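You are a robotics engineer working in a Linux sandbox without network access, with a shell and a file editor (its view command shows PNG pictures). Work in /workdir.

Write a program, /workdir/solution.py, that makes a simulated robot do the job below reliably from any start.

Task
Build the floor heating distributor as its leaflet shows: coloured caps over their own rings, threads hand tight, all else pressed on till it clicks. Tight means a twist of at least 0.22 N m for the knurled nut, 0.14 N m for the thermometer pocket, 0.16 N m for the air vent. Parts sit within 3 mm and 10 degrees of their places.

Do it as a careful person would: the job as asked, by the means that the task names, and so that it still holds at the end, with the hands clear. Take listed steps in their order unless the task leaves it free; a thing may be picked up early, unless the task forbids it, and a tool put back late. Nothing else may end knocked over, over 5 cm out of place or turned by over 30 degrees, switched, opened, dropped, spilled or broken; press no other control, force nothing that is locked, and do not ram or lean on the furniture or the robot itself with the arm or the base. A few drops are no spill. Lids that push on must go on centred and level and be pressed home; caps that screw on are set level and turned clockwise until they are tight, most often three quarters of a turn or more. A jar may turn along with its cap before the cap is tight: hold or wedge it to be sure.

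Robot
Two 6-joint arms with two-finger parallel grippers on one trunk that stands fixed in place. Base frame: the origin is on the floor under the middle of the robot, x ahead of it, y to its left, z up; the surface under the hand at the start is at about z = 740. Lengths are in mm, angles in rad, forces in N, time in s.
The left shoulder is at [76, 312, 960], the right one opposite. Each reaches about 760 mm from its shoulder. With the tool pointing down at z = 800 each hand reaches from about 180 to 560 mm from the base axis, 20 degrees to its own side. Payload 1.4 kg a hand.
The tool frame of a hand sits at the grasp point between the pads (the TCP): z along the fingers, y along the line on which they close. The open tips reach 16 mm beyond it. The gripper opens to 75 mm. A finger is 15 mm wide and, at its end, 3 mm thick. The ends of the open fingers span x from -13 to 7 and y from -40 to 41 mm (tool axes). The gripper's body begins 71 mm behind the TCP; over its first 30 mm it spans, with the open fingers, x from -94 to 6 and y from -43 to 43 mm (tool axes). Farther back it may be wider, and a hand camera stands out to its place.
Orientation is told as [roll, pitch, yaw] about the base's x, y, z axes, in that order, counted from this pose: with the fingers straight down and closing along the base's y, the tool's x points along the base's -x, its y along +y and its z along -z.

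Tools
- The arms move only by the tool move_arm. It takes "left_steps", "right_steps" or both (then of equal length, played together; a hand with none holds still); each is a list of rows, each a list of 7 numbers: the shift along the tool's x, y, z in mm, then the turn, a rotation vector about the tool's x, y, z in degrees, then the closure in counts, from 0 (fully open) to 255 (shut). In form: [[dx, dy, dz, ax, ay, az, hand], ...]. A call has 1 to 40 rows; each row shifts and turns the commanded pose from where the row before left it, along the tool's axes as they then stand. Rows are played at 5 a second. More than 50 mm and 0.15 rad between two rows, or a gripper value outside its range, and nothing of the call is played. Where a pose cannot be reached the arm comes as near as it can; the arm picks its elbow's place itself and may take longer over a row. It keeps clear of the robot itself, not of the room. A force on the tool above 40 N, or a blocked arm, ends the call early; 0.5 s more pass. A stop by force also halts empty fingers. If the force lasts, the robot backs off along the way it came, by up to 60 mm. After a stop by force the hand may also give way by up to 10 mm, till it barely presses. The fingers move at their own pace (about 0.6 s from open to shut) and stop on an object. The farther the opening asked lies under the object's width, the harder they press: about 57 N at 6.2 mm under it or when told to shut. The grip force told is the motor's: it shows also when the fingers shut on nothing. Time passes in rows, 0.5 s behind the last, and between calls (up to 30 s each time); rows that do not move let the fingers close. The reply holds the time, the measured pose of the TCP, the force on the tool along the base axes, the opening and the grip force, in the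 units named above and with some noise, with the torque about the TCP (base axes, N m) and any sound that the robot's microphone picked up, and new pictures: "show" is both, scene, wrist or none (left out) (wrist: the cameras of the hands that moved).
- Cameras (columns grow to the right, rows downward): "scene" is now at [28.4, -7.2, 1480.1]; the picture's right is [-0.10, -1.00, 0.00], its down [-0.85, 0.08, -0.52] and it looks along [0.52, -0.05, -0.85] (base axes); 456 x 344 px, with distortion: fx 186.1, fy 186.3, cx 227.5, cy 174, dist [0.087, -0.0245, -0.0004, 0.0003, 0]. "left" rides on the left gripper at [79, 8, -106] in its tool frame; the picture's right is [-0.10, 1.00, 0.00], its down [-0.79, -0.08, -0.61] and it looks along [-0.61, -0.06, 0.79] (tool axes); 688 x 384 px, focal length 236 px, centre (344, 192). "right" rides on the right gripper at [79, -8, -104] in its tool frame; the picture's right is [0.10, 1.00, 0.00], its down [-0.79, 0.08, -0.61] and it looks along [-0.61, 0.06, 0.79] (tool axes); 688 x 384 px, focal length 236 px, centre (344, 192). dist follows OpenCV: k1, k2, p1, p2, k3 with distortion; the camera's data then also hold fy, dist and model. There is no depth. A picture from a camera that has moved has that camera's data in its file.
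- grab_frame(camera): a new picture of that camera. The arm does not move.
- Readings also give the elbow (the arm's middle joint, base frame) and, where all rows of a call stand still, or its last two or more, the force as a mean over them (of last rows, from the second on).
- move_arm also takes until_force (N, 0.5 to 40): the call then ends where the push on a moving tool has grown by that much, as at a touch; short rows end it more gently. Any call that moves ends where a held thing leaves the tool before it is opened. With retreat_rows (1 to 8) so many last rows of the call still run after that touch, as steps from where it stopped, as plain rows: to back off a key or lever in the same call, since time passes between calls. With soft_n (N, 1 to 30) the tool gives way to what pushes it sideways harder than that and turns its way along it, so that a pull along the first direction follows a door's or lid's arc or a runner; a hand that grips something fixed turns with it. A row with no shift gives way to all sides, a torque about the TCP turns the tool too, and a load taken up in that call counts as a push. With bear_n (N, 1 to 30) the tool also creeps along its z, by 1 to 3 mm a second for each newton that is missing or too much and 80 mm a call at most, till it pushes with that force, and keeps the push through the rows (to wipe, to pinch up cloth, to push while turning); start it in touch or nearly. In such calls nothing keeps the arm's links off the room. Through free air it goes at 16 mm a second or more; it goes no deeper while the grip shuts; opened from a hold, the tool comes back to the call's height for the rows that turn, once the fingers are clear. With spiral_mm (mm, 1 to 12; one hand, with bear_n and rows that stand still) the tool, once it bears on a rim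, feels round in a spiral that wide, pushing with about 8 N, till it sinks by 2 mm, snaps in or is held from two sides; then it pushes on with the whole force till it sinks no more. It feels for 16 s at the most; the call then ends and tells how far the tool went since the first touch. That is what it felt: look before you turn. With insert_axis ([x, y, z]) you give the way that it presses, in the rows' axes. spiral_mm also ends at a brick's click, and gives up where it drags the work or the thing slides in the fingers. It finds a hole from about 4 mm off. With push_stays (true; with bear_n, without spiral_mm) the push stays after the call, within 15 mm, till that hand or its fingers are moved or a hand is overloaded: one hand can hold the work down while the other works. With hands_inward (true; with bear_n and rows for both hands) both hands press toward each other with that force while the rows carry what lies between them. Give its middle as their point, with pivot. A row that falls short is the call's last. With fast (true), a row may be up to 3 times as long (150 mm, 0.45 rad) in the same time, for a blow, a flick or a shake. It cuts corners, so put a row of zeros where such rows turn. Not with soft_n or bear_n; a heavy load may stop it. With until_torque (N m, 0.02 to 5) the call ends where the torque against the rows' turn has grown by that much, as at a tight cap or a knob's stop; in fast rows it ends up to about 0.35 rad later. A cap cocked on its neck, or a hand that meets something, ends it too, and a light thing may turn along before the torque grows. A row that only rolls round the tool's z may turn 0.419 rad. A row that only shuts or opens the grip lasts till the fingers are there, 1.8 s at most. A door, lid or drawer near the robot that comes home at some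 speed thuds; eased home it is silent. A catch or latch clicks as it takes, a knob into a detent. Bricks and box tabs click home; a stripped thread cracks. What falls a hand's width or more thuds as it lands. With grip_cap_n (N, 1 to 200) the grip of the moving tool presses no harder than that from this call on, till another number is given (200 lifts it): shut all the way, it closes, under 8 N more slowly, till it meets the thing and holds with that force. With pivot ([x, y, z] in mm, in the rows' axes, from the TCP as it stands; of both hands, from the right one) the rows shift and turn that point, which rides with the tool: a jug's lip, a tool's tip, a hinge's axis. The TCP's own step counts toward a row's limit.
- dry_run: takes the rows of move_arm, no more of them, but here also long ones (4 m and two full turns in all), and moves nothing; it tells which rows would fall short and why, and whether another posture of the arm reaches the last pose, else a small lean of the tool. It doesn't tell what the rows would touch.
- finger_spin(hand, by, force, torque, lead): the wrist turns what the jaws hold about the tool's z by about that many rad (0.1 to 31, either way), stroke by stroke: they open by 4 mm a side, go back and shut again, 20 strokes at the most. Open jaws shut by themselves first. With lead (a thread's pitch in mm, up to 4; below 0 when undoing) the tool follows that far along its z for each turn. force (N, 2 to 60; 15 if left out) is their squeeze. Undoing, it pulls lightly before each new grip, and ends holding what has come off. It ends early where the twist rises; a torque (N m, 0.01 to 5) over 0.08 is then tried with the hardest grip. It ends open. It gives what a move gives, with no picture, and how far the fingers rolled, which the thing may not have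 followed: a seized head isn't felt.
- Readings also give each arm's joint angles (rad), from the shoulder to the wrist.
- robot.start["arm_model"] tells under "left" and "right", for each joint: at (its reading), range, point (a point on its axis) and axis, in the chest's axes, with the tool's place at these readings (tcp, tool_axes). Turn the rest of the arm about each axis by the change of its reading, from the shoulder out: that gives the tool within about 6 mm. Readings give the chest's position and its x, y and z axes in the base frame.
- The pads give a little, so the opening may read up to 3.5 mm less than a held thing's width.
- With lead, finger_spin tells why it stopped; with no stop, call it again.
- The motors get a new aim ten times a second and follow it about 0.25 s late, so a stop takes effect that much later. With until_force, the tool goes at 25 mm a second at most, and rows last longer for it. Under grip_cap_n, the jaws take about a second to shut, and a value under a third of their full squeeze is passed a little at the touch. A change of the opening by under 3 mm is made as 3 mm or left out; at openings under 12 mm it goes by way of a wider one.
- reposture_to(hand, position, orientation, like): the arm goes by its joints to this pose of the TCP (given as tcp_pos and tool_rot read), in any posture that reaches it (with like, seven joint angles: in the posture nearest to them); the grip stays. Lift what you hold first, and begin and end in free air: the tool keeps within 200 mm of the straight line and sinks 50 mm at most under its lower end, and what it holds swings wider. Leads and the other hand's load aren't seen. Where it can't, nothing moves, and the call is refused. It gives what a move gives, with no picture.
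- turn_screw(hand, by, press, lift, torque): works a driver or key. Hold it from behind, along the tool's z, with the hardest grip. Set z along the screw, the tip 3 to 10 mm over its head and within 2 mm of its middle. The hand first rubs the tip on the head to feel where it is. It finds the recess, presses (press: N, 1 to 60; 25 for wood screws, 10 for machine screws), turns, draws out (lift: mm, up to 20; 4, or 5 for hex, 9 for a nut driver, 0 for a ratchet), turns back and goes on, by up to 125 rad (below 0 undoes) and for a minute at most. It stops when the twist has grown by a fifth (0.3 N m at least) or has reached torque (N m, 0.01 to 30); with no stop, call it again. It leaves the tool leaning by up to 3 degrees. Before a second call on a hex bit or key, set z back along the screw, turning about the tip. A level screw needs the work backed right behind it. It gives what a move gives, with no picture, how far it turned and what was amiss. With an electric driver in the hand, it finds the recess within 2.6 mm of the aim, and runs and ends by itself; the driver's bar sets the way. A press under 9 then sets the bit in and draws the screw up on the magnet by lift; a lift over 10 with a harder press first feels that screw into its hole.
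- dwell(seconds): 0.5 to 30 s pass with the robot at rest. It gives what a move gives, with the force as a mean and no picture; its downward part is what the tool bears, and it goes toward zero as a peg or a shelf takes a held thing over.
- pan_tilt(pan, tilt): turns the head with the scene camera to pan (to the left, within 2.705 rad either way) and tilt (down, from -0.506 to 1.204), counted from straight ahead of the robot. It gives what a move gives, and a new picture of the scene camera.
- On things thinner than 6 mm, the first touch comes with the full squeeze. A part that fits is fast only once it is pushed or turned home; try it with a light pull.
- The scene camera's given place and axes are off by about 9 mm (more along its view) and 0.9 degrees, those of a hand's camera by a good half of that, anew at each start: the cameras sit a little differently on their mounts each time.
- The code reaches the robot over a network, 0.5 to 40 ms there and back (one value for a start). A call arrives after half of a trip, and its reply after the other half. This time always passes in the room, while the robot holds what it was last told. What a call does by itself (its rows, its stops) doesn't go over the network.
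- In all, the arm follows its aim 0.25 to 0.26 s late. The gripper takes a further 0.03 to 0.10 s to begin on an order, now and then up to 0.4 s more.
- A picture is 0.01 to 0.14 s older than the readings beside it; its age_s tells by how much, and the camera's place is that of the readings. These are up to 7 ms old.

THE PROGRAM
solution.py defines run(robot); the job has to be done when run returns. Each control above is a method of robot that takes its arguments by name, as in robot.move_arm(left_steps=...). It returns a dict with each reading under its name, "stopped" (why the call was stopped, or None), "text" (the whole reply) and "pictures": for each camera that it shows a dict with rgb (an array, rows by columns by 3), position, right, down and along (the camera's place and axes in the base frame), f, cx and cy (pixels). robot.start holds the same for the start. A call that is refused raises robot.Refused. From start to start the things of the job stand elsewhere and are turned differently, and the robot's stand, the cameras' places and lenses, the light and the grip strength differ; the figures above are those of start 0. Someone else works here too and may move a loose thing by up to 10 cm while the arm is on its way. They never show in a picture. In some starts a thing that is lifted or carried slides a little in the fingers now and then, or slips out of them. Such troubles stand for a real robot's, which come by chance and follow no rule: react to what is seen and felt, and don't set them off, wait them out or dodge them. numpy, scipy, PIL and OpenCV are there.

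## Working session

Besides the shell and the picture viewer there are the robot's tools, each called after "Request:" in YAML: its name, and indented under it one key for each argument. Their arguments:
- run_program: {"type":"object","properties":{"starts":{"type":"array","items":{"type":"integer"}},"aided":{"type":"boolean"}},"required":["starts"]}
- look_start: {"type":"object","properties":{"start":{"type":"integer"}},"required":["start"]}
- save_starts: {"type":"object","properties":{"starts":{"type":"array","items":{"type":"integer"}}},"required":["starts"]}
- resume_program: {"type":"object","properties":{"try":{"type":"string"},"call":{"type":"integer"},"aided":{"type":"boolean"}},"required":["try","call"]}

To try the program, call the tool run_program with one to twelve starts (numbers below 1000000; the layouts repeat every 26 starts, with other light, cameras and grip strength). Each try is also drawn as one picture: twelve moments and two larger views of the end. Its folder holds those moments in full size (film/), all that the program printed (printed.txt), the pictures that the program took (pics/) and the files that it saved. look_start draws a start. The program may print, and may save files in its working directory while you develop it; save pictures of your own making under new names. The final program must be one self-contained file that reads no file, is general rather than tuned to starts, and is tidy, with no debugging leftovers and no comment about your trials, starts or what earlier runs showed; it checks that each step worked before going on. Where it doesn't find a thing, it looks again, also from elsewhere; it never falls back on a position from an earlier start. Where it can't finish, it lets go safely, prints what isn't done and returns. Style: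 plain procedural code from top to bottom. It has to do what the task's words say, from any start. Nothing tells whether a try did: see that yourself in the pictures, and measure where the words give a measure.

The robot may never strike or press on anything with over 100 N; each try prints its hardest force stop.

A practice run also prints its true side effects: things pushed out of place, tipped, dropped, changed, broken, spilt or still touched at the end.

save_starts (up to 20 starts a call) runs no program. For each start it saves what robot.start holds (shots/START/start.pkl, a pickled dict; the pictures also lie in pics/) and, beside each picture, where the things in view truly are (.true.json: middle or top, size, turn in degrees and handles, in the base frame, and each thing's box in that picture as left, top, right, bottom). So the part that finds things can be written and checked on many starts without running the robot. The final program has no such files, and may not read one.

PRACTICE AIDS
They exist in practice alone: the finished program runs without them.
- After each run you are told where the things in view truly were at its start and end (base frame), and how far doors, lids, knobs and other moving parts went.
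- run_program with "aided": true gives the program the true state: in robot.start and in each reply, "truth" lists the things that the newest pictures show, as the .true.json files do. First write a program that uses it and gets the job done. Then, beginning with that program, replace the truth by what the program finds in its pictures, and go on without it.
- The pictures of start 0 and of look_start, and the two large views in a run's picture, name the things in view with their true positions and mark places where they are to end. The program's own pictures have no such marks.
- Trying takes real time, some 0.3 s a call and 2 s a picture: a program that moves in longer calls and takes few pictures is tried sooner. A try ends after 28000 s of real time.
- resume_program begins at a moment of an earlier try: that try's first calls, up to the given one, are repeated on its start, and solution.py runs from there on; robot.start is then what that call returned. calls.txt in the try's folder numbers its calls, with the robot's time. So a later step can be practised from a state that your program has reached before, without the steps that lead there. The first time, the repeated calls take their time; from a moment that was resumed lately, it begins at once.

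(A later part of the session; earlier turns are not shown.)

```bash
cd /workdir; cat src/c_arm.py src/d_see.py
```

```text
# ------------------------------------------------------------------------------------ the two arms

JOINT_LOW = np.array([-2.583, -1.536, 0.035, -1.536, 0.035, -2.059])
JOINT_HIGH = np.array([3.019, 2.059, 3.054, 1.536, 3.107, 2.059])
LINK_MASS = np.array([0, 1.47, 0.98, 0.47, 0.40, 0.9])
DOWN = np.diag([-1.0, 1, -1])
WRIST = (-44, 0, -166.3)  # in the tool's axes
PLAY = np.r_[[0.6] * 3, [0.002] * 3]  # what the errors below leave unexplained
STIFFNESS = np.array([300, 300, 300, 10, 10, 10.0])  # N m per rad
# How far an arm may differ from its drawing: joint zeros, sag under each joint's load, its foot, its camera.
ERROR_SPREAD = np.r_[[0.04] * 6, 0.001, 0.003, 0.003, 0.01, 0.02, 0.01, 15, 15, 8, [0.02] * 3, [1.2] * 3, [0.006] * 3]


def chain(side, q):
    """The tool's pose for these joint angles, with a point and the axis of each joint."""
    points = np.array([[60, 0, 960], [80, 0, 960], [80, 0, 1224], [20, 0, 1469], [20, 0, 1543], [20, 0, 1543.0]])
    points += 300 * side * EY
    axes = np.array([-side * EZ, EY, EY, EY, -side * EX, EY])
    R, t = np.eye(3), np.zeros(3)
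    for k in range(6):
        step = spin(axes[k] * q[k])
        t, points[k], axes[k] = t + R @ (points[k] - step @ points[k]), R @ points[k] + t, R @ axes[k]
        R = R @ step
    return frame(t, R) @ frame((64, 133.7 * side, 1543), side * 90 * DEG * EX), points, axes


def joints_for(side, T):
    """The elbow-up joint angles for one or many poses of the tool, and by how much the arm is short of straight."""
    wx, wy, wz = (T[..., :3, :] @ (*WRIST, 1) - (60, 300 * side, 960)).T
    heading = np.arctan2(wy, wx)
    cos, sin = np.cos(heading), np.sin(heading)
    x, z = ((cos * a + sin * b, cos * b - sin * a, c) for a, b, c in (T[..., :3, 0].T, T[..., :3, 2].T))
    pitch = np.arctan2(z[0], z[2]) % (2 * np.pi)
    cos, sin = np.cos(pitch), np.sin(pitch)
    out, up = np.hypot(wx, wy) - 20 - 74 * sin, wz - 74 * cos
    upper, fore = 264, np.hypot(60, 245)
    cosine = (out ** 2 + up ** 2 - upper ** 2 - fore ** 2) / (2 * upper * fore)
    bend = np.arccos(np.clip(cosine, -1, 1))
    shoulder = np.arctan2(out, up) - np.arctan2(fore * np.sin(bend), upper + fore * np.cos(bend))
    elbow = bend + np.arctan2(60, 245)
    roll = np.arctan2(x[1] * (sin * z[0] + cos * z[2]) - z[1] * (sin * x[0] + cos * x[2]), cos * x[0] - sin * x[2])
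    q = [-side * heading, shoulder, elbow, pitch - shoulder - elbow, np.arccos(np.clip(-side * z[1], -1, 1)), -side * roll]
    return np.array(q).T, bend - 5 * np.maximum(cosine - 1, 0)


def joint_loads(side, q):
    """The torque of the arm's own weight about each joint, in N m."""
    T, points, axes = chain(side, q)
    centres = np.vstack([(points[:5] + points[1:]) / 2, carry(T, (-25, 0, -85))])
    lever = np.cumsum((centres * LINK_MASS[:, None])[::-1], 0)[::-1] - points * np.cumsum(LINK_MASS[::-1])[::-1, None]
    return 9.81e-3 * (lever[:, 0] * axes[:, 1] - lever[:, 1] * axes[:, 0])


def foot(arm):
    """From the robot's base frame, as this arm has it, to the distributor's frame."""
    shoulder = frame((60, 300 * arm.side, 920))
    return arm.stand @ shoulder @ nudge(arm.errors[12:18]) @ inverse(shoulder)


def true_joints(arm, q):
    return q + arm.errors[:6] + arm.errors[6:12] * joint_loads(arm.side, q)


def true_pose(arm, q):
    """Where the tool truly is when the motors read q."""
    return foot(arm) @ chain(arm.side, true_joints(arm, q))[0] @ arm.local


def motor_joints(arm, T):
    """What the motors must read for the tool to be at T, and the room left to the joints' ends."""
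    q, bend = joints_for(arm.side, inverse(foot(arm)) @ T @ inverse(arm.local))
    read = 2 * q - true_joints(arm, q)
    return read, min((np.minimum(q, read) - JOINT_LOW).min(), (JOINT_HIGH - np.maximum(q, read)).min(),
                     min(bend, bend + read[2] - q[2]) - 0.2)


def room(arm, T):
    return motor_joints(arm, T)[1]


def tool_pose(arm):
    return true_pose(arm, arm.q)


def camera_mount(arm):
    return arm.mount @ nudge(arm.errors[18:24])


def shoulder_of(arm):
    return carry(foot(arm), (60, 300 * arm.side, 960))


def heading_to(arm, place):
    away = np.asarray(place[:2]) - shoulder_of(arm)[:2]
    return np.arctan2(away[1], away[0])


def leaning(place, heading, tilt):
    """The tool's pose with level jaws and the fingers leaning from straight down toward the heading."""
    return frame(place, spin(heading * EZ) @ spin(-tilt * EY) @ DOWN)


def new_arm(name, side):
    mount = frame((79.3, 7.6 * side, -106.3), spin((90 + 5.6 * side) * DEG * EZ) @ spin(-37.7 * DEG * EX))
    return Record(name=name, side=side, mount=mount, stand=np.eye(4), errors=np.zeros(24), local=np.eye(4),
                  sightings=[], agreed=0, grip=0, part=None, hold=None)


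def take_readings(job, reply):
    job.reply = reply
    for arm in job.arms:
        roll, pitch, yaw = reply[arm.name + '_tool_rot']
        arm.read = frame(reply[arm.name + '_tcp_pos'], spin(yaw * EZ) @ spin(pitch * EY) @ spin(roll * EX) @ DOWN)
        arm.q = joints_for(arm.side, arm.read)[0]
        arm.width = reply[arm.name + '_gripper_width']
        arm.force = np.array(reply[arm.name + '_contact_force'])
        arm.torque = np.array(reply[arm.name + '_ft_torque'])


def fit_arm(arm):
    """Finds the arm's errors from all pictures in which its camera's true pose was seen."""
    arm.local = np.eye(4)
    for _ in range(3 if len(arm.sightings) < 8 else 1):
        terms = []
        for q, seen, doubt in arm.sightings:
            T, points, axes = chain(arm.side, true_joints(arm, q))
            camera = T @ camera_mount(arm)
            R, place = camera[:3, :3], camera[:3, 3]
            by_joint = np.vstack([R.T @ np.cross(axes, place - points).T, R.T @ axes.T])
            by_foot = np.block([[R.T, R.T @ np.cross(np.eye(3), place - (60, 300 * arm.side, 920)).T],
                                [np.zeros((3, 3)), R.T]])
            slope = np.hstack([by_joint, by_joint * joint_loads(arm.side, q), by_foot, np.eye(6)])
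            miss = change(foot(arm) @ camera, seen) + slope @ arm.errors
            terms.append((slope, miss, np.linalg.inv(doubt + np.diag(PLAY ** 2))))
        trust = np.ones(len(terms))
        for _ in range(6):
            normal = np.diag(ERROR_SPREAD ** -2.0) + sum(t * J.T @ W @ J for t, (J, _, W) in zip(trust, terms))
            errors = np.linalg.solve(normal, sum(t * J.T @ W @ e for t, (J, e, W) in zip(trust, terms)))
            trust = np.array([1 / (1 + (e - J @ errors) @ W @ (e - J @ errors) / 12) for J, e, W in terms])
        arm.errors = errors
    slope, miss, weight = terms[-1]
    mount = camera_mount(arm)
    arm.local = mount @ nudge(PLAY ** 2 * (weight @ (miss - slope @ errors))) @ inverse(mount)


# -------------------------------------------------------------------------------------------- rows

def counts(width):
    return int(np.clip(round(255 * (1 - width / OPEN)), 0, 255))


def play(job, arm, aims, rest=1, **options):
    """Commands the joint angles one after another, then rests some rows; tells why it was stopped, if it was."""
    poses = [chain(arm.side, q)[0] for q in aims]
    poses += (poses[-1:] or [arm.command]) * rest
    for first in range(0, len(poses), 40):
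        batch = poses[first:first + 40]
        steps = [change(a, b) for a, b in zip([arm.command, *batch], batch)]
        rows = [[*map(float, step[:3].round(4)), *map(float, (step[3:] / DEG).round(5)), arm.grip] for step in steps]
        take_readings(job, job.robot.move_arm(**{arm.name + '_steps': rows}, **options))
        arm.command = batch[-1]
        trouble = job.reply['stopped'] or ('out of reach' in job.reply['text'] and 'out of reach')
        if trouble:
            arm.command, arm.adrift = arm.read, True
            return trouble
    return None


def aim_of(arm):
    return joints_for(arm.side, arm.command)[0]


def straight(A, B, pace):
    """Poses along the straight way from A to B, pace mm apart at the most."""
    step = change(A, B)
    n = int(max(1, np.ceil(length(step[:3]) / pace), np.ceil(length(step[3:]) / min(0.13, pace / 150))))
    return [A @ nudge(step * k / n) for k in range(1, n + 1)]


def swing(arm, q0, q1, pace):
    """Joint angles along the way from q0 to q1 by the joints."""
    ends = [chain(arm.side, q0 + (q1 - q0) * k / 8)[0] for k in range(9)]
    steps = np.array([change(a, b) for a, b in zip(ends, ends[1:])])
    n = int(np.ceil(8 * max(length(steps[:, :3]).max() / pace, length(steps[:, 3:]).max() / 0.125, 0.1)))
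    return [q0 + (q1 - q0) * k / n for k in range(1, n + 1)]


def glide(job, arm, *goals, pace=10, **options):
    """Moves the tool in straight lines through the goals."""
    poses = [T for A, B in zip([true_pose(arm, aim_of(arm)), *goals], goals) for T in straight(A, B, pace)]
    return play(job, arm, [motor_joints(arm, T)[0] for T in poses], **options)


def sweep(job, arm, q, pace=40):
    """Moves the arm by its joints."""
    arm.local = np.eye(4)
    return play(job, arm, swing(arm, aim_of(arm), q, pace))


def set_grip(job, arm, width, force=None):
    arm.grip = counts(width)
    return play(job, arm, [], rest=2, **({} if force is None else {'grip_cap_n': force}))


def pushing(arm, T, point, force, torque=(0, 0, 0)):
    """The command at which the soft joints hold the tool at T while it pushes at the point with this force."""
    q = motor_joints(arm, T)[0]
    _, points, axes = chain(arm.side, true_joints(arm, q))
    points, axes = carry(foot(arm), points), axes @ foot(arm)[:3, :3].T
    return q + (np.cross(axes, point - points) @ force / 1000 + axes @ torque) / STIFFNESS


# ------------------------------------------------------------------- fitting solids to picture edges

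def lab_of(rgb):
    return cv2.cvtColor(rgb.astype(np.float32) / 255, cv2.COLOR_RGB2Lab)


def slopes_of(rgb):
    smooth = cv2.GaussianBlur(lab_of(rgb), (0, 0), 0.7) * np.float32([1, 1.5, 1.5])
    return cv2.Scharr(smooth, -1, 1, 0) / 32, cv2.Scharr(smooth, -1, 0, 1) / 32


def new_view(picture):
    return Record(rgb=picture['rgb'], focal=np.array([picture['f'], picture.get('fy', picture['f'])]),
                  centre=np.array([picture['cx'], picture['cy']]) - 0.5, dist=picture.get('dist'),
                  slopes=slopes_of(picture['rgb']), masked=np.zeros(picture['rgb'].shape[:2], bool))


def project(view, points):
    """Pixels of points given in the camera's axes."""
    flat = points[..., :2] / np.maximum(points[..., 2:], 1.0)
    if view.dist is not None:
        r2 = np.minimum((flat ** 2).sum(-1, keepdims=True), 4)
        flat = flat * (1 + view.dist[0] * r2 + view.dist[1] * r2 * r2)
    return flat * view.focal + view.centre


def in_sight(view, points):
    """Which points, given in the camera's axes, lie in the free part of the picture."""
    uv = project(view, points)
    ok = (points[:, 2] > 25) & (uv > 2).all(1) & (uv < np.array(view.masked.shape[::-1]) - 3).all(1)
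    ok[ok] = ~view.masked[tuple(uv[ok, ::-1].round().astype(int).T)]
    return ok


def sample(image, uv):
    uv = np.atleast_3d(uv.T).T.astype(np.float32) if uv.ndim == 2 else uv.astype(np.float32)
    return cv2.remap(image, uv[..., 0], uv[..., 1], cv2.INTER_CUBIC, borderMode=cv2.BORDER_CONSTANT)


def cover(view, pieces, T, grow=0):
    """The pixels that the pieces cover; T leads from their axes to the camera's."""
    mask = np.zeros(view.masked.shape, np.uint8)
    for _, low, high in pieces:
        corners = carry(T, np.vstack([low, high]))
        if corners[:, 2].max() > 25:
            uv = np.clip(project(view, corners), -3000, 3000)
            cv2.fillConvexPoly(mask, cv2.convexHull((uv * 8).round().astype(np.int32)), 1, shift=3)
    if grow:
        mask = cv2.dilate(mask, cv2.getStructuringElement(cv2.MORPH_ELLIPSE, (2 * grow + 1,) * 2))
    return mask > 0


def outline(view, shape, T, others=(), spacing=2.5):
    """Samples of the shape's visible edges; others are (shape, pose in the camera's axes) that may hide them."""
    eye = inverse(T)[:3, 3]
    facing = (shape.faces * (eye - shape.ends.mean(1))[:, None]).sum(2) > 0
    rim = facing[:, 0] != facing[:, 1]
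    edge = np.flatnonzero((rim | (facing.all(1) & shape.sharp)) & ((shape.stuff != 'bore') | facing[:, 0]))
    ends = carry(T, shape.ends[edge])
    full = length(ends[:, 1] - ends[:, 0]) * view.focal[0] / np.maximum(ends[:, :, 2].mean(1), 60)
    seen = length(np.diff(project(view, ends), axis=1)[:, 0])
    run = np.r_[0, np.cumsum(np.where(ends[:, :, 2].min(1) > 30, np.minimum(seen, 3 * full), full))] / spacing
    at = np.arange(0.5, run[-1])
    k = np.searchsorted(run, at) - 1
    edge = edge[k]
    along = shape.ends[edge, 1] - shape.ends[edge, 0]
    points = shape.ends[edge, 0] + along * ((at - run[k]) / (run[k + 1] - run[k]))[:, None]
    ok = ~hidden(shape, points, eye)
    whole = max(ok.sum(), 1)
    ok &= in_sight(view, carry(T, points))
    for other, pose in others:
        back = inverse(pose)
        ok[ok] = ~hidden(other, carry(back @ T, points[ok]), back[:3, 3], -0.3)
    edge, along, points = edge[ok], along[ok], points[ok]
    uv = project(view, carry(T, points))
    normal = unit((project(view, carry(T, points + 0.2 * unit(along))) - uv)[:, ::-1] * (1, -1))
    outward = project(view, carry(T, points + 0.2 * shape.faces[edge].sum(1))) - uv
    normal *= np.where((normal * outward).sum(1) < 0, -1, 1)[:, None]
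    return Record(points=points, uv=uv, normal=normal, stuff=shape.stuff[edge], rim=rim[edge], shown=ok.sum() / whole)


def edge_strength(along, across):
    return np.clip(along - 1.5 * across - 0.4, 0, None) / (along + 3)


def edge_maps(view):
    """How much the picture's edges stand out, for eight directions."""
    gx, gy = view.slopes
    maps = []
    for a in np.arange(8) * np.pi / 8:
        cos, sin = np.float32(np.cos(a)), np.float32(np.sin(a))
        strength = cv2.GaussianBlur(edge_strength(length(gx * cos + gy * sin), length(gy * cos - gx * sin)), (0, 0), 1.2)
        maps.append((strength - cv2.blur(strength, (15, 15))) * ~view.masked)
    return np.array(maps)


def directions(normal):
    return (np.arctan2(normal[:, 1], normal[:, 0]) / (np.pi / 8)).round().astype(int) % 8


def crossings(view, uv, normal, reach):
    """The picture's edges that are met along each normal: their offsets and strengths."""
    steps = np.arange(-reach, reach + 0.1, 0.5)
    gx, gy = (sample(slope, uv[:, None] + steps[None, :, None] * normal[:, None]) for slope in view.slopes)
    nx, ny = normal[:, 0, None, None], normal[:, 1, None, None]
    along, across = length(gx * nx + gy * ny), length(gy * nx - gx * ny)
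    before, here, after = along[:, :-2], along[:, 1:-1], along[:, 2:]
    peak = (here > before) & (here >= after)
    offset = steps[1:-1] + peak * 0.25 * (before - after) / np.minimum(before - 2 * here + after, -1e-6)
    return offset, peak * edge_strength(here, across[:, 1:-1])


def settle(sights, spread, blurs):
    """Draws outlines onto the pictures' edges.

    Each sight is (view, A, B, edges): A @ nudge(x) @ B leads from the shape's axes to the camera's, and
    edges(view, T) gives its outline.  Tells x, the share of the outlines that met an edge, and x's precision."""
    x, prior = np.zeros(6), np.diag(np.asarray(spread, float) ** -2)
    for blur in blurs:
        terms = []
        for view, A, B, edges in sights:
            o = edges(view, A @ nudge(x) @ B)
            if len(o.uv) >= 6:
                slope = [((project(view, carry(A @ nudge(x + d) @ B, o.points)) - o.uv) * o.normal).sum(1) / d.sum()
                         for d in np.diag([0.1] * 3 + [0.001] * 3)]
                terms.append((np.array(slope).T, *crossings(view, o.uv, o.normal, 3 * blur + 1)))
        if not terms:
            return x, 0.0, 0 * prior
        slope, offset, strength = (np.vstack(column) for column in zip(*terms))
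        step = np.zeros(6)
        for _ in range(6):
            miss = offset - (slope @ step)[:, None]
            weight = strength * np.exp(-0.5 * (miss / blur) ** 2)
            total = weight.sum(1) + 1e-9
            trust = total / (total + 0.1) / max(blur, 1)
            precision = slope.T @ (slope * trust[:, None])
            pull = slope.T @ (trust * (weight * miss).sum(1) / total) - prior @ (x + step)
            step += np.linalg.solve(precision + prior, pull)
        x = x + step
    return x, weight.max(1).mean(), precision


def edges_of(shape, others=(), spacing=2.5):
    return lambda view, T: outline(view, shape, T, others, spacing)


# ------------------------------------------------------------------------------------- calibration

def finger_edges(view, T):
    """The outline of the open fingers: the near edge of each back and the far edge of each pad."""
    z, near, far, thick = FINGER.T
    wires = [(np.c_[near, OPEN / 2 + thick, z], 1), (np.c_[far, np.full(6, OPEN / 2), z][:5], -1)]
    points, normal = [], []
    for wire, outward in wires:
        for side in (1, -1):
            for a, b in zip(wire * (1, side, 1), wire[1:] * (1, side, 1)):
                (ua, va), (ub, vb) = project(view, carry(T, [a, b]))
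                points += list(np.linspace(a, b, 9)[:-1] + (b - a) / 16)
                normal += [unit([vb - va, ua - ub]) * outward * side] * 8
    return Record(points=np.array(points), uv=project(view, carry(T, points)), normal=np.array(normal))


def fit_mount(arm, pictures):
    """Finds where the camera sits from how it sees the open fingers, the one dark thing in all pictures."""
    light = np.percentile([p['rgb'].max(2) for p in pictures], 80, axis=0).astype(np.uint8)
    view = new_view(dict(pictures[0], rgb=np.dstack([light] * 3)))
    light = cv2.GaussianBlur(np.log(light + np.float32(20)), (0, 0), 1.5)
    to_camera = inverse(arm.mount)
    o = finger_edges(view, to_camera)
    shifts = np.stack(np.meshgrid(*[np.arange(-22, 23, 2.0)] * 3), -1).reshape(-1, 3)
    uv = project(view, carry(to_camera, o.points) + shifts[:, None])
    contrast = sample(light, uv + 3 * o.normal) - sample(light, uv - 3 * o.normal)
    to_camera = shifted(to_camera, shifts[contrast.mean(1).argmax()])
    x, fit, _ = settle([(view, np.eye(4), to_camera, finger_edges)], [5] * 3 + [0.003] * 3, (3, 2, 1.2, 0.8, 0.8))
    if fit > 0.4:
        arm.mount = inverse(nudge(x) @ to_camera)
    return fit > 0.4


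def find_stand(picture):
    """The robot's base frame in the distributor's frame, from the green board in the scene picture."""
    view = new_view(picture)
    axes = np.array([picture['right'], picture['down'], picture['along']]).T
    cell, x0, y0 = 5.0, 200.0, -900.0
    x, y = np.meshgrid(np.arange(x0, 1150, cell), np.arange(y0, 900, cell), indexing='ij')
    ground = np.stack([x, y, np.full(x.shape, 749.0)], -1)
    lab = sample(lab_of(view.rgb), project(view, (ground - picture['position']) @ axes))
    green = cv2.GaussianBlur(np.clip(-lab[..., 1] - 0.15 * lab[..., 2], -6, 6), (0, 0), 1)
    best = (-np.inf,)
    for yaw in np.arange(-15, 16) * DEG:
        i, j = np.meshgrid(np.arange(-70, 71), np.arange(-120, 121), indexing='ij')
        u, v = cell * (i * np.cos(yaw) + j * np.sin(yaw)), cell * (j * np.cos(yaw) - i * np.sin(yaw))
        outside = np.maximum.reduce([BOARD[0] - u, u - BOARD[1], BOARD[2] - v, v - BOARD[3]])
        pattern = -np.tanh(outside / 8) * np.exp(-(outside / 40) ** 2) * np.clip((120 - u) / 40, 0, 1)
        score = cv2.filter2D(green, -1, pattern.astype(np.float32), borderType=cv2.BORDER_CONSTANT)
        i, j = np.unravel_index(score.argmax(), score.shape)
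        best = max(best, (score[i, j], x0 + cell * i, y0 + cell * j, yaw))
    return inverse(frame((best[1], best[2], 749), best[3] * EZ))


def search_fixture(view, camera, reach=36):
    """The likeliest poses of the camera near a rough one, by sliding the fixture's outline over the picture."""
    maps = [np.pad(strength, reach + 50) for strength in edge_maps(view)]
    o = outline(view, FIXTURE, inverse(camera), spacing=6)
    bins = directions(o.normal)
    size, found = 2 * reach + 1, []
    for roll in np.arange(-6, 6.1, 1.5) * DEG:
        for ahead in (-24, -12, 0, 12, 24):
            tried = camera @ nudge([0, 0, ahead, 0, 0, roll])
            uv = np.clip(project(view, carry(inverse(tried), o.points)).round().astype(int) + 50,
                         0, np.array(view.masked.shape[::-1]) + 99)
            score = sum((maps[k][v:v + size, u:u + size] for k, (u, v) in zip(bins, uv)), np.zeros((size, size), np.float32))
            v, u = np.unravel_index(score.argmax(), score.shape)
            found.append((score.max(), tried @ nudge([0, 0, 0, (v - reach) / 290, (reach - u) / 290, 0])))
    return [pose for _, pose in sorted(found, key=lambda item: -item[0])[:4]]


def locate_camera(job, arm, view):
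    """Corrects the arm's errors by the fixture's edges in this view; tells whether they were seen."""
    camera = true_pose(arm, view.q) @ camera_mount(arm)
    others = [(part.kind.shape, inverse(camera) @ pose_of(part)) for part in job.parts if part.pose is not None]
    edges = edges_of(FIXTURE, others, 3)
    if len(edges(view, inverse(camera)).uv) < 60:
        return False
    start, fit = camera, 0
    if arm.agreed >= 3:
        x, fit, precision = settle([(view, np.eye(4), inverse(camera), edges)], [2] * 3 + [0.007] * 3, (2.5, 1.5, 1, 0.8))
    if fit < 0.28 and arm.part is None:
        fits = [(*settle([(view, np.eye(4), inverse(start), edges)], [15] * 3 + [0.05] * 3, (5, 3, 2, 1.2, 0.8, 0.8)), start)
                for start in search_fixture(view, camera)]
        x, fit, precision, start = max(fits, key=lambda item: item[1])
    view.fit = fit
    seen = start @ inverse(nudge(x)) if fit else camera
    near = length(change(camera, seen)[:3]) < 7
    if fit < (0.22 if near and arm.agreed >= 3 else 0.3):
        return False
    arm.agreed += near
    doubt = np.linalg.inv(precision / 4 + np.diag([30.0 ** -2] * 3 + [0.1 ** -2] * 3))
    arm.sightings.append((view.q, seen, doubt))
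    fit_arm(arm)
    return True


def hand_view(arm, picture, q, width):
    view = new_view(picture)
    view.q, view.arm = q, arm
    view.masked = cover(view, gripper(width), inverse(arm.mount), 3)
    return view


def look(job, arm):
    """A new view of the hand's camera, with that camera's true pose."""
    view = hand_view(arm, job.robot.grab_frame(camera=arm.name)['pictures'][arm.name], arm.q, arm.width)
    view.located = locate_camera(job, arm, view)
    view.camera = tool_pose(arm) @ camera_mount(arm)
    return view
```

```bash
cd /workdir; cat src/e_find.py src/h_survey.py
```

```text
# --------------------------------------------------------------------------------- finding the parts

# Hue and its tolerance in degrees, and the least saturation, from logarithms of the colours' ratios.
TINTS = {'red': (8, 18, 0.3), 'orange': (46, 14, 0.3), 'brass': (73, 14, 0.27), 'yellow': (82, 11, 0.5),
         'green': (135, 24, 0.22), 'blue': (235, 25, 0.22)}
BOARD_TINT = np.float32([-0.1, 0, -0.03])
SURE, LIKELY = 0.72, 0.42  # how well a part has to match the pictures


def log_colours(rgb):
    return np.log(cv2.GaussianBlur(rgb.astype(np.float32), (0, 0), 0.6) + 8)


def grey_of(view, earlier):
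    """The colour that a grey as bright as the board has in this view."""
    points = np.mgrid[-150:150:20, -410:470:20, 1:2].reshape(3, -1).T.astype(float)
    points = points[in_sight(view, carry(inverse(view.camera), points))]
    points = points[~hidden(FIXTURE, points, view.camera[:3, 3])]
    colours = log_colours(view.rgb)
    if len(points) < 50:
        return earlier - earlier[1] + np.median(colours[~view.masked][:, 1])
    return np.median(sample(colours, project(view, carry(inverse(view.camera), points)))[0], 0) - BOARD_TINT


def tints(view, stuffs):
    """How much each pixel looks like each stuff."""
    def ramp(x, width):
        return np.clip(0.5 + x / width, 0, 1)

    r, g, b = cv2.split(log_colours(view.rgb) - view.grey)
    saturation, hue = cv2.cartToPolar(r - g, g - b, angleInDegrees=True)
    maps = {stuff: ramp(spread - abs((hue - own + 180) % 360 - 180), 8) * ramp(saturation - least, 0.12)
            for stuff, (own, spread, least) in TINTS.items() if stuff in stuffs}
    maps['steel'] = ramp(0.075 - saturation, 0.06) * ramp(g + 1.1, 0.4)
    maps['black'] = ramp(-g - 0.65, 0.6) * ramp(0.2 - saturation, 0.1)
    return maps


def patch(view, point, radius, stuff, coarsest=0.0):
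    """The piece of a view around a point, with pixels at least so many mm wide there."""
    ahead = carry(inverse(view.camera), point)
    per_mm = view.focal[0] / max(ahead[2], 60)
    half = radius * per_mm * length(ahead) / max(ahead[2], 60) + 8
    size = np.array(view.masked.shape[::-1])
    (u0, v0), (u1, v1) = (np.clip(project(view, ahead) + sign * half, 16 * (sign > 0), size - 16 * (sign < 0)).astype(int)
                          for sign in (-1, 1))
    full = np.array([u1 - u0, v1 - v0])
    size = np.ceil(full / max(1, coarsest * per_mm)).astype(int)
    rgb, masked = (cv2.resize(image[v0:v1, u0:u1], size, interpolation=cv2.INTER_AREA)
                   for image in (view.rgb, view.masked * np.uint8(255)))
    piece = Record(rgb=rgb, masked=masked > 0, focal=view.focal * size / full, dist=None, slopes=slopes_of(rgb),
                   centre=(view.centre - (u0, v0) + 0.5) * size / full - 0.5, camera=view.camera, grey=view.grey)
    piece.tint, piece.others, piece.light = tints(piece, [stuff])[stuff], [], log_colours(rgb).max(2)
    return piece


def best_views(views, point, count=3):
    """The views that show the point best: from near, with little in the way."""
    around = point + 12 * np.array([EX, -EX, EY, -EY, EZ])
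    ranked = []
    for view in views:
        shown = in_sight(view, carry(inverse(view.camera), around)) & ~hidden(FIXTURE, around, view.camera[:3, 3])
        if shown.sum() >= 3:
            ranked.append((length(view.camera[:3, 3] - point) * (6 - shown.sum()) ** 0.7, len(ranked), view))
    return [view for *_, view in sorted(ranked)[:count]]


def patches_at(job, views, point, radius, stuff, but=None):
    """Pieces of the views around a point, each with the things that may hide what lies there."""
    things = [(FIXTURE, np.eye(4))] + [(part.kind.shape, part.pose) for part in job.parts
                                       if part.pose is not None and part is not but and length(part.pose[:3, 3] - point) < 200]
    pieces = [patch(view, point, radius, stuff) for view in views]
    for piece in pieces:
        piece.others = [(shape, inverse(piece.camera) @ pose) for shape, pose in things]
    return pieces


def bores_shown(piece, kind, T):
    """How well the bores that face the camera show as dark holes: from -1 to 1, and 0 if none faces it."""
    for stuff, low, high in kind.shape.pieces:
        low, high = carry(T, low), carry(T, high)
        centre = high.mean(0)
        if stuff == 'bore' and angle(high[0] - low[0], -centre) < 72 * DEG and in_sight(piece, centre[None])[0]:
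            if not any(hidden(other, carry(inverse(at), [centre]), inverse(at)[:3, 3], -0.3)[0] for other, at in piece.others):
                hole, rim = (np.median(sample(piece.light, project(piece, high + step * unit(high - centre))))
                             for step in (-2.2, 2.2))
                return np.clip((rim - hole - 0.25) / 0.25, -1, 1)
    return 0


def match(pieces, kind, pose):
    """How well the part in this pose explains the edges and colours."""
    marks, weights, shown = [], [], 0
    for piece in pieces:
        T = inverse(piece.camera) @ pose
        o = outline(piece, kind.shape, T, piece.others, 1.5)
        own = o.rim & (o.stuff == kind.stuff)
        if own.sum() >= 12:
            offset, strength = crossings(piece, o.uv, o.normal, 2.5)
            edges = np.average((strength * np.exp(-0.5 * (offset / 1.1) ** 2)).max(1), weights=0.3 + o.rim)
            inside, outside = (sample(piece.tint, o.uv[own] + step * o.normal[own]).mean() for step in (-2, 2.5))
            marks.append(edges + 0.4 * (inside - outside) + 0.12 * bores_shown(piece, kind, T))
            weights.append(own.sum())
            shown += o.shown
    return np.average(marks, weights=weights) * min(1, shown / 0.45) if marks else 0.0


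def refine(pieces, kind, pose, spread, blurs=(2.5, 1.5, 1, 0.8)):
    """The pose drawn onto the edges; spread tells how far it may shift and turn, in the distributor's axes."""
    at = frame(middle(kind, pose))
    sights = [(piece, inverse(piece.camera) @ at, inverse(at) @ pose, edges_of(kind.shape, piece.others, 1.8))
              for piece in pieces]
    return at @ nudge(settle(sights, spread, blurs)[0]) @ inverse(at) @ pose


def fit_part(pieces, kind, pose, blurs=(2.5, 1.5, 1, 0.8)):
    """The match and pose of a part near this pose: as it rests there, or leaning if that is clearly better."""
    flat = refine(pieces, kind, pose, (5, 5, 0.3, 0.01, 0.01, 0.2), blurs)
    leant = refine(pieces, kind, flat, (3, 3, 2, 0.15, 0.15, 0.15), blurs)
    marks, lean = [match(pieces, kind, T) for T in (flat, leant)], angle(flat[:3, 2], leant[:3, 2])
    gain = marks[1] - marks[0] - 0.03 - 0.1 * lean
    return (marks[0] + gain, leant) if gain > 0 and lean > 5 * DEG else (marks[0], flat)


def rest_poses(kind, place):
    """The poses in which a part of this kind may lie about the place."""
    poses = []
    for tilt in kind.rests:
        period = 360 if 0 < tilt < 180 else {'pocket': 60, 'handle': 180}.get(kind.name, 1)
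        poses += [resting(kind, place, yaw * DEG, tilt * DEG) for yaw in range(0, period, 15)]
    if kind.height < 25:
        for yaw in np.arange(4) * np.pi / 2:
            away = 22 * np.array([np.cos(yaw), np.sin(yaw)])
            if ground(place[:2] - away) > ground(place[:2] + away):
                poses += [resting(kind, place, yaw, tilt * DEG) for tilt in (24, 204)]
    if kind.name in HOLDERS:
        poses += [frame((*hole, 2.5)) for hole in holes(kind.name) if length(hole - place[:2]) < 25]
    return poses


def identify(job, views, kinds, place, but=None):
    """For each of the kinds, the best match and pose of such a part near the place."""
    views = best_views(views, place)
    if not views:
        return []
    radius = max(kind.reach for kind in kinds) + 22
    shifts = np.mgrid[-14:15:2, -14:15:2, 0:1].reshape(3, -1).T
    coarse = [patch(view, place, radius, kinds[0].stuff, 1.2) for view in views]
    for piece in coarse:
        piece.edges = edge_maps(piece)
        ahead = carry(inverse(piece.camera), place + np.vstack([np.zeros(3), shifts]))
        piece.shifts = project(piece, ahead[1:]) - project(piece, ahead[0])
    fine, found = patches_at(job, views, place, radius, kinds[0].stuff, but), []
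    for kind in kinds:
        tried = []
        for pose in rest_poses(kind, place):
            score = np.zeros(len(shifts))
            for piece in coarse:
                o = outline(piece, kind.shape, inverse(piece.camera) @ pose, spacing=3)
                own = o.rim & (o.stuff == kind.stuff)
                if own.sum() >= 5:
                    uv = o.uv + piece.shifts[:, None]
                    u, v = np.clip(uv.round().astype(int), 0, np.array(piece.masked.shape[::-1]) - 1).T
                    inside, outside = (sample(piece.tint, uv[:, own] + step * o.normal[own]).mean(1)
                                       for step in (-2, 2.5))
                    score += 2 * piece.edges[directions(o.normal)[:, None], v, u].mean(0) + 0.5 * (inside - outside)
            tried.append((score.max() / len(coarse), shifted(pose, shifts[score.argmax()])))
        tried.sort(key=lambda item: -item[0])
        picks = []
        for score, pose in tried:
            if len(picks) < 3 and score > max(0.12, 0.7 * tried[0][0]) and all(
                    angle(pose[:3, 2], other[:3, 2]) > 0.3 or kind.name == 'handle' for other in picks):
                picks.append(pose)
        if picks:
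            fits = [fit_part(fine, kind, pose) for pose in picks]
            mark, pose = max(fits, key=lambda fit: fit[0] + 0.05 * (kind.height < 24 and fit[1][2, 2] > 0.8))
            if not hidden(FIXTURE, carry(pose, [0.8 * kind.height * EZ]), 2000 * EZ)[0]:
                found.append((mark, pose, kind))
    return found


def coloured_spots(job, views, stuffs):
    """For each stuff, the places on the bench over which the views agree that there is some of it, the surest first."""
    x, y = np.mgrid[BENCH[0]:BENCH[1]:4, BENCH[2]:BENCH[3]:4]
    points = np.stack([x, y, x * 0], -1)
    floor = np.where((abs(x) < 20) & (abs(y) < 185), BAR_TOP, ground(points))
    layers = np.vstack([points + (floor + height)[..., None] * EZ for height in (12, 40)[:1 + ('steel' in stuffs)]])
    votes, voters = {stuff: 0 for stuff in stuffs}, 0
    known = distributor() + [piece for piece in board() if piece[0] == 'bore']
    known += [piece for part in job.parts if part.pose is not None for piece in moved(part.kind.shape.pieces, part.pose)]
    for view in views:
        to_camera = inverse(view.camera)
        free = (~view.masked & ~cover(view, known, to_camera, 2)).astype(np.float32)
        ahead = carry(to_camera, layers).astype(np.float32)
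        uv, maps = project(view, ahead), tints(view, stuffs)
        weight = np.clip(sample(free, uv), 0, 1) * (ahead[..., 2] > 40) * (300 / (length(ahead) + 100)) ** 2
        weight *= 0.15 if view.grey[1] > np.log(235) else 1  # glare
        voters = voters + weight
        for stuff in stuffs:
            votes[stuff] = votes[stuff] + weight * sample(maps[stuff], uv)
    spots = {}
    for stuff in stuffs:
        share = cv2.GaussianBlur(votes[stuff] / (voters + 0.08), (0, 0), 1.0 if stuff == 'black' else 1.5)
        share = (share * ((layers[..., 0] < 20) | (abs(layers[..., 1]) > 230)))[:len(layers if stuff == 'steel' else x)]
        peaks = np.argwhere((share == cv2.dilate(share, np.ones((9, 9), np.uint8))) & (share > 0.15))
        spots[stuff] = [layers[i, j] + 5 * EZ for i, j in sorted(peaks, key=lambda ij: -share[tuple(ij)])[:20]]
    return spots


def overlapping(kind, pose, other):
    """Whether a part in this pose would lie where the other one is."""
    axes = [carry(T, np.outer(np.linspace(0.15, 0.85, 5) * k.height, EZ)) for k, T in ((kind, pose), (other.kind, other.pose))]
    return length(axes[0][:, None] - axes[1]).min() < 12


def take_found(job, found, least):
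    """Gives the best of the found poses to parts whose places are not known."""
    for mark, pose, kind in sorted(found, key=lambda item: -item[0]):
        part = next((part for part in missing(job) if part.kind is kind), None)
        if part and mark > least and not any(other.pose is not None and overlapping(kind, pose, other) for other in job.parts):
            part.pose, part.mark = pose, mark


def missing(job):
    return [part for part in job.parts if part.pose is None and part.arm is None]


def find_parts(job, views):
    """Looks in the views for all parts whose places are not known: by their colours, a nut also by its dark hole."""
    for cues in ({stuff: stuff for stuff in (*TINTS, 'steel')}, {'steel': 'black'}, {'black': 'black'}):
        cues = {stuff: cue for stuff, cue in cues.items() if any(part.kind.stuff == stuff for part in missing(job))}
        spots, found = coloured_spots(job, views, list(cues.values())) if cues else {}, []
        for stuff, cue in cues.items():
            for place in spots[cue]:
                kinds = {part.kind.name: part.kind for part in missing(job) if part.kind.stuff == stuff}
                if kinds and not any(part.pose is not None and length((middle(part.kind, part.pose) - place)[:2])
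                                     < 0.7 * part.kind.reach for part in job.parts):
                    found += identify(job, views, list(kinds.values()), place)
                    take_found(job, found, SURE)
        take_found(job, found, LIKELY)
        job.found += found


# ------------------------------------------------------------------------------------------ survey

PARK = (250, 480, 980, 0, 0)
# Views in the robot's base frame, for the left arm: x, y, z, heading and tilt in degrees.
SURVEY = ((450, 140, 1000, -22, 25), (450, 60, 940, -35, 15), (330, 70, 980, -15, 0), (330, 260, 980, 0, 0),
          (330, 450, 980, 10, 0), (450, 450, 980, 5, 22), (480, 300, 970, -5, 22))
# Views close to the distributor, in its frame: x, y, z, heading beyond the straight one, tilt and roll.
CLOSE_VIEWS = ((-130, 150, 200, -30, 42, 0), (-90, 100, 150, 0, 52, 0), (-150, 60, 170, 32, 45, 0), (-170, 120, 190, 0, 30, 25))


def posture(arm, x, y, z, heading, tilt):
    return joints_for(arm.side, leaning((x, y * arm.side, z), heading * arm.side * DEG, tilt * DEG))[0]


def park(job, arm):
    sweep(job, arm, posture(arm, *PARK))


def survey(job, arm):
    """Looks over this arm's half of the table; the first time, this also calibrates the arm."""
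    shots = []
    for place in SURVEY:
        sweep(job, arm, posture(arm, *place))
        shots.append((job.robot.grab_frame(camera=arm.name)['pictures'][arm.name], arm.q, arm.width))
    if not arm.sightings:
        fit_mount(arm, [shot[0] for shot in shots])
    views = [hand_view(arm, *shot) for shot in shots]
    for k in (0, 1, 6, 5, 2, 3, 4):
        locate_camera(job, arm, views[k])
    return views


def calibrate(job, arm):
    """Looks at the distributor from the kind of postures in which the arm will work on it."""
    for x, y, z, heading, tilt, roll in CLOSE_VIEWS:
        place = np.array([x, y * arm.side, z], float)
        while True:
            T = leaning(place, heading_to(arm, place) + heading * arm.side * DEG, tilt * DEG) @ frame(turn=roll * DEG * EZ)
            if room(arm, T) > 0.08:
                break
            place[:2] -= 15 * unit(place[:2] - shoulder_of(arm)[:2])
        sweep(job, arm, motor_joints(arm, T)[0])
        look(job, arm)
```

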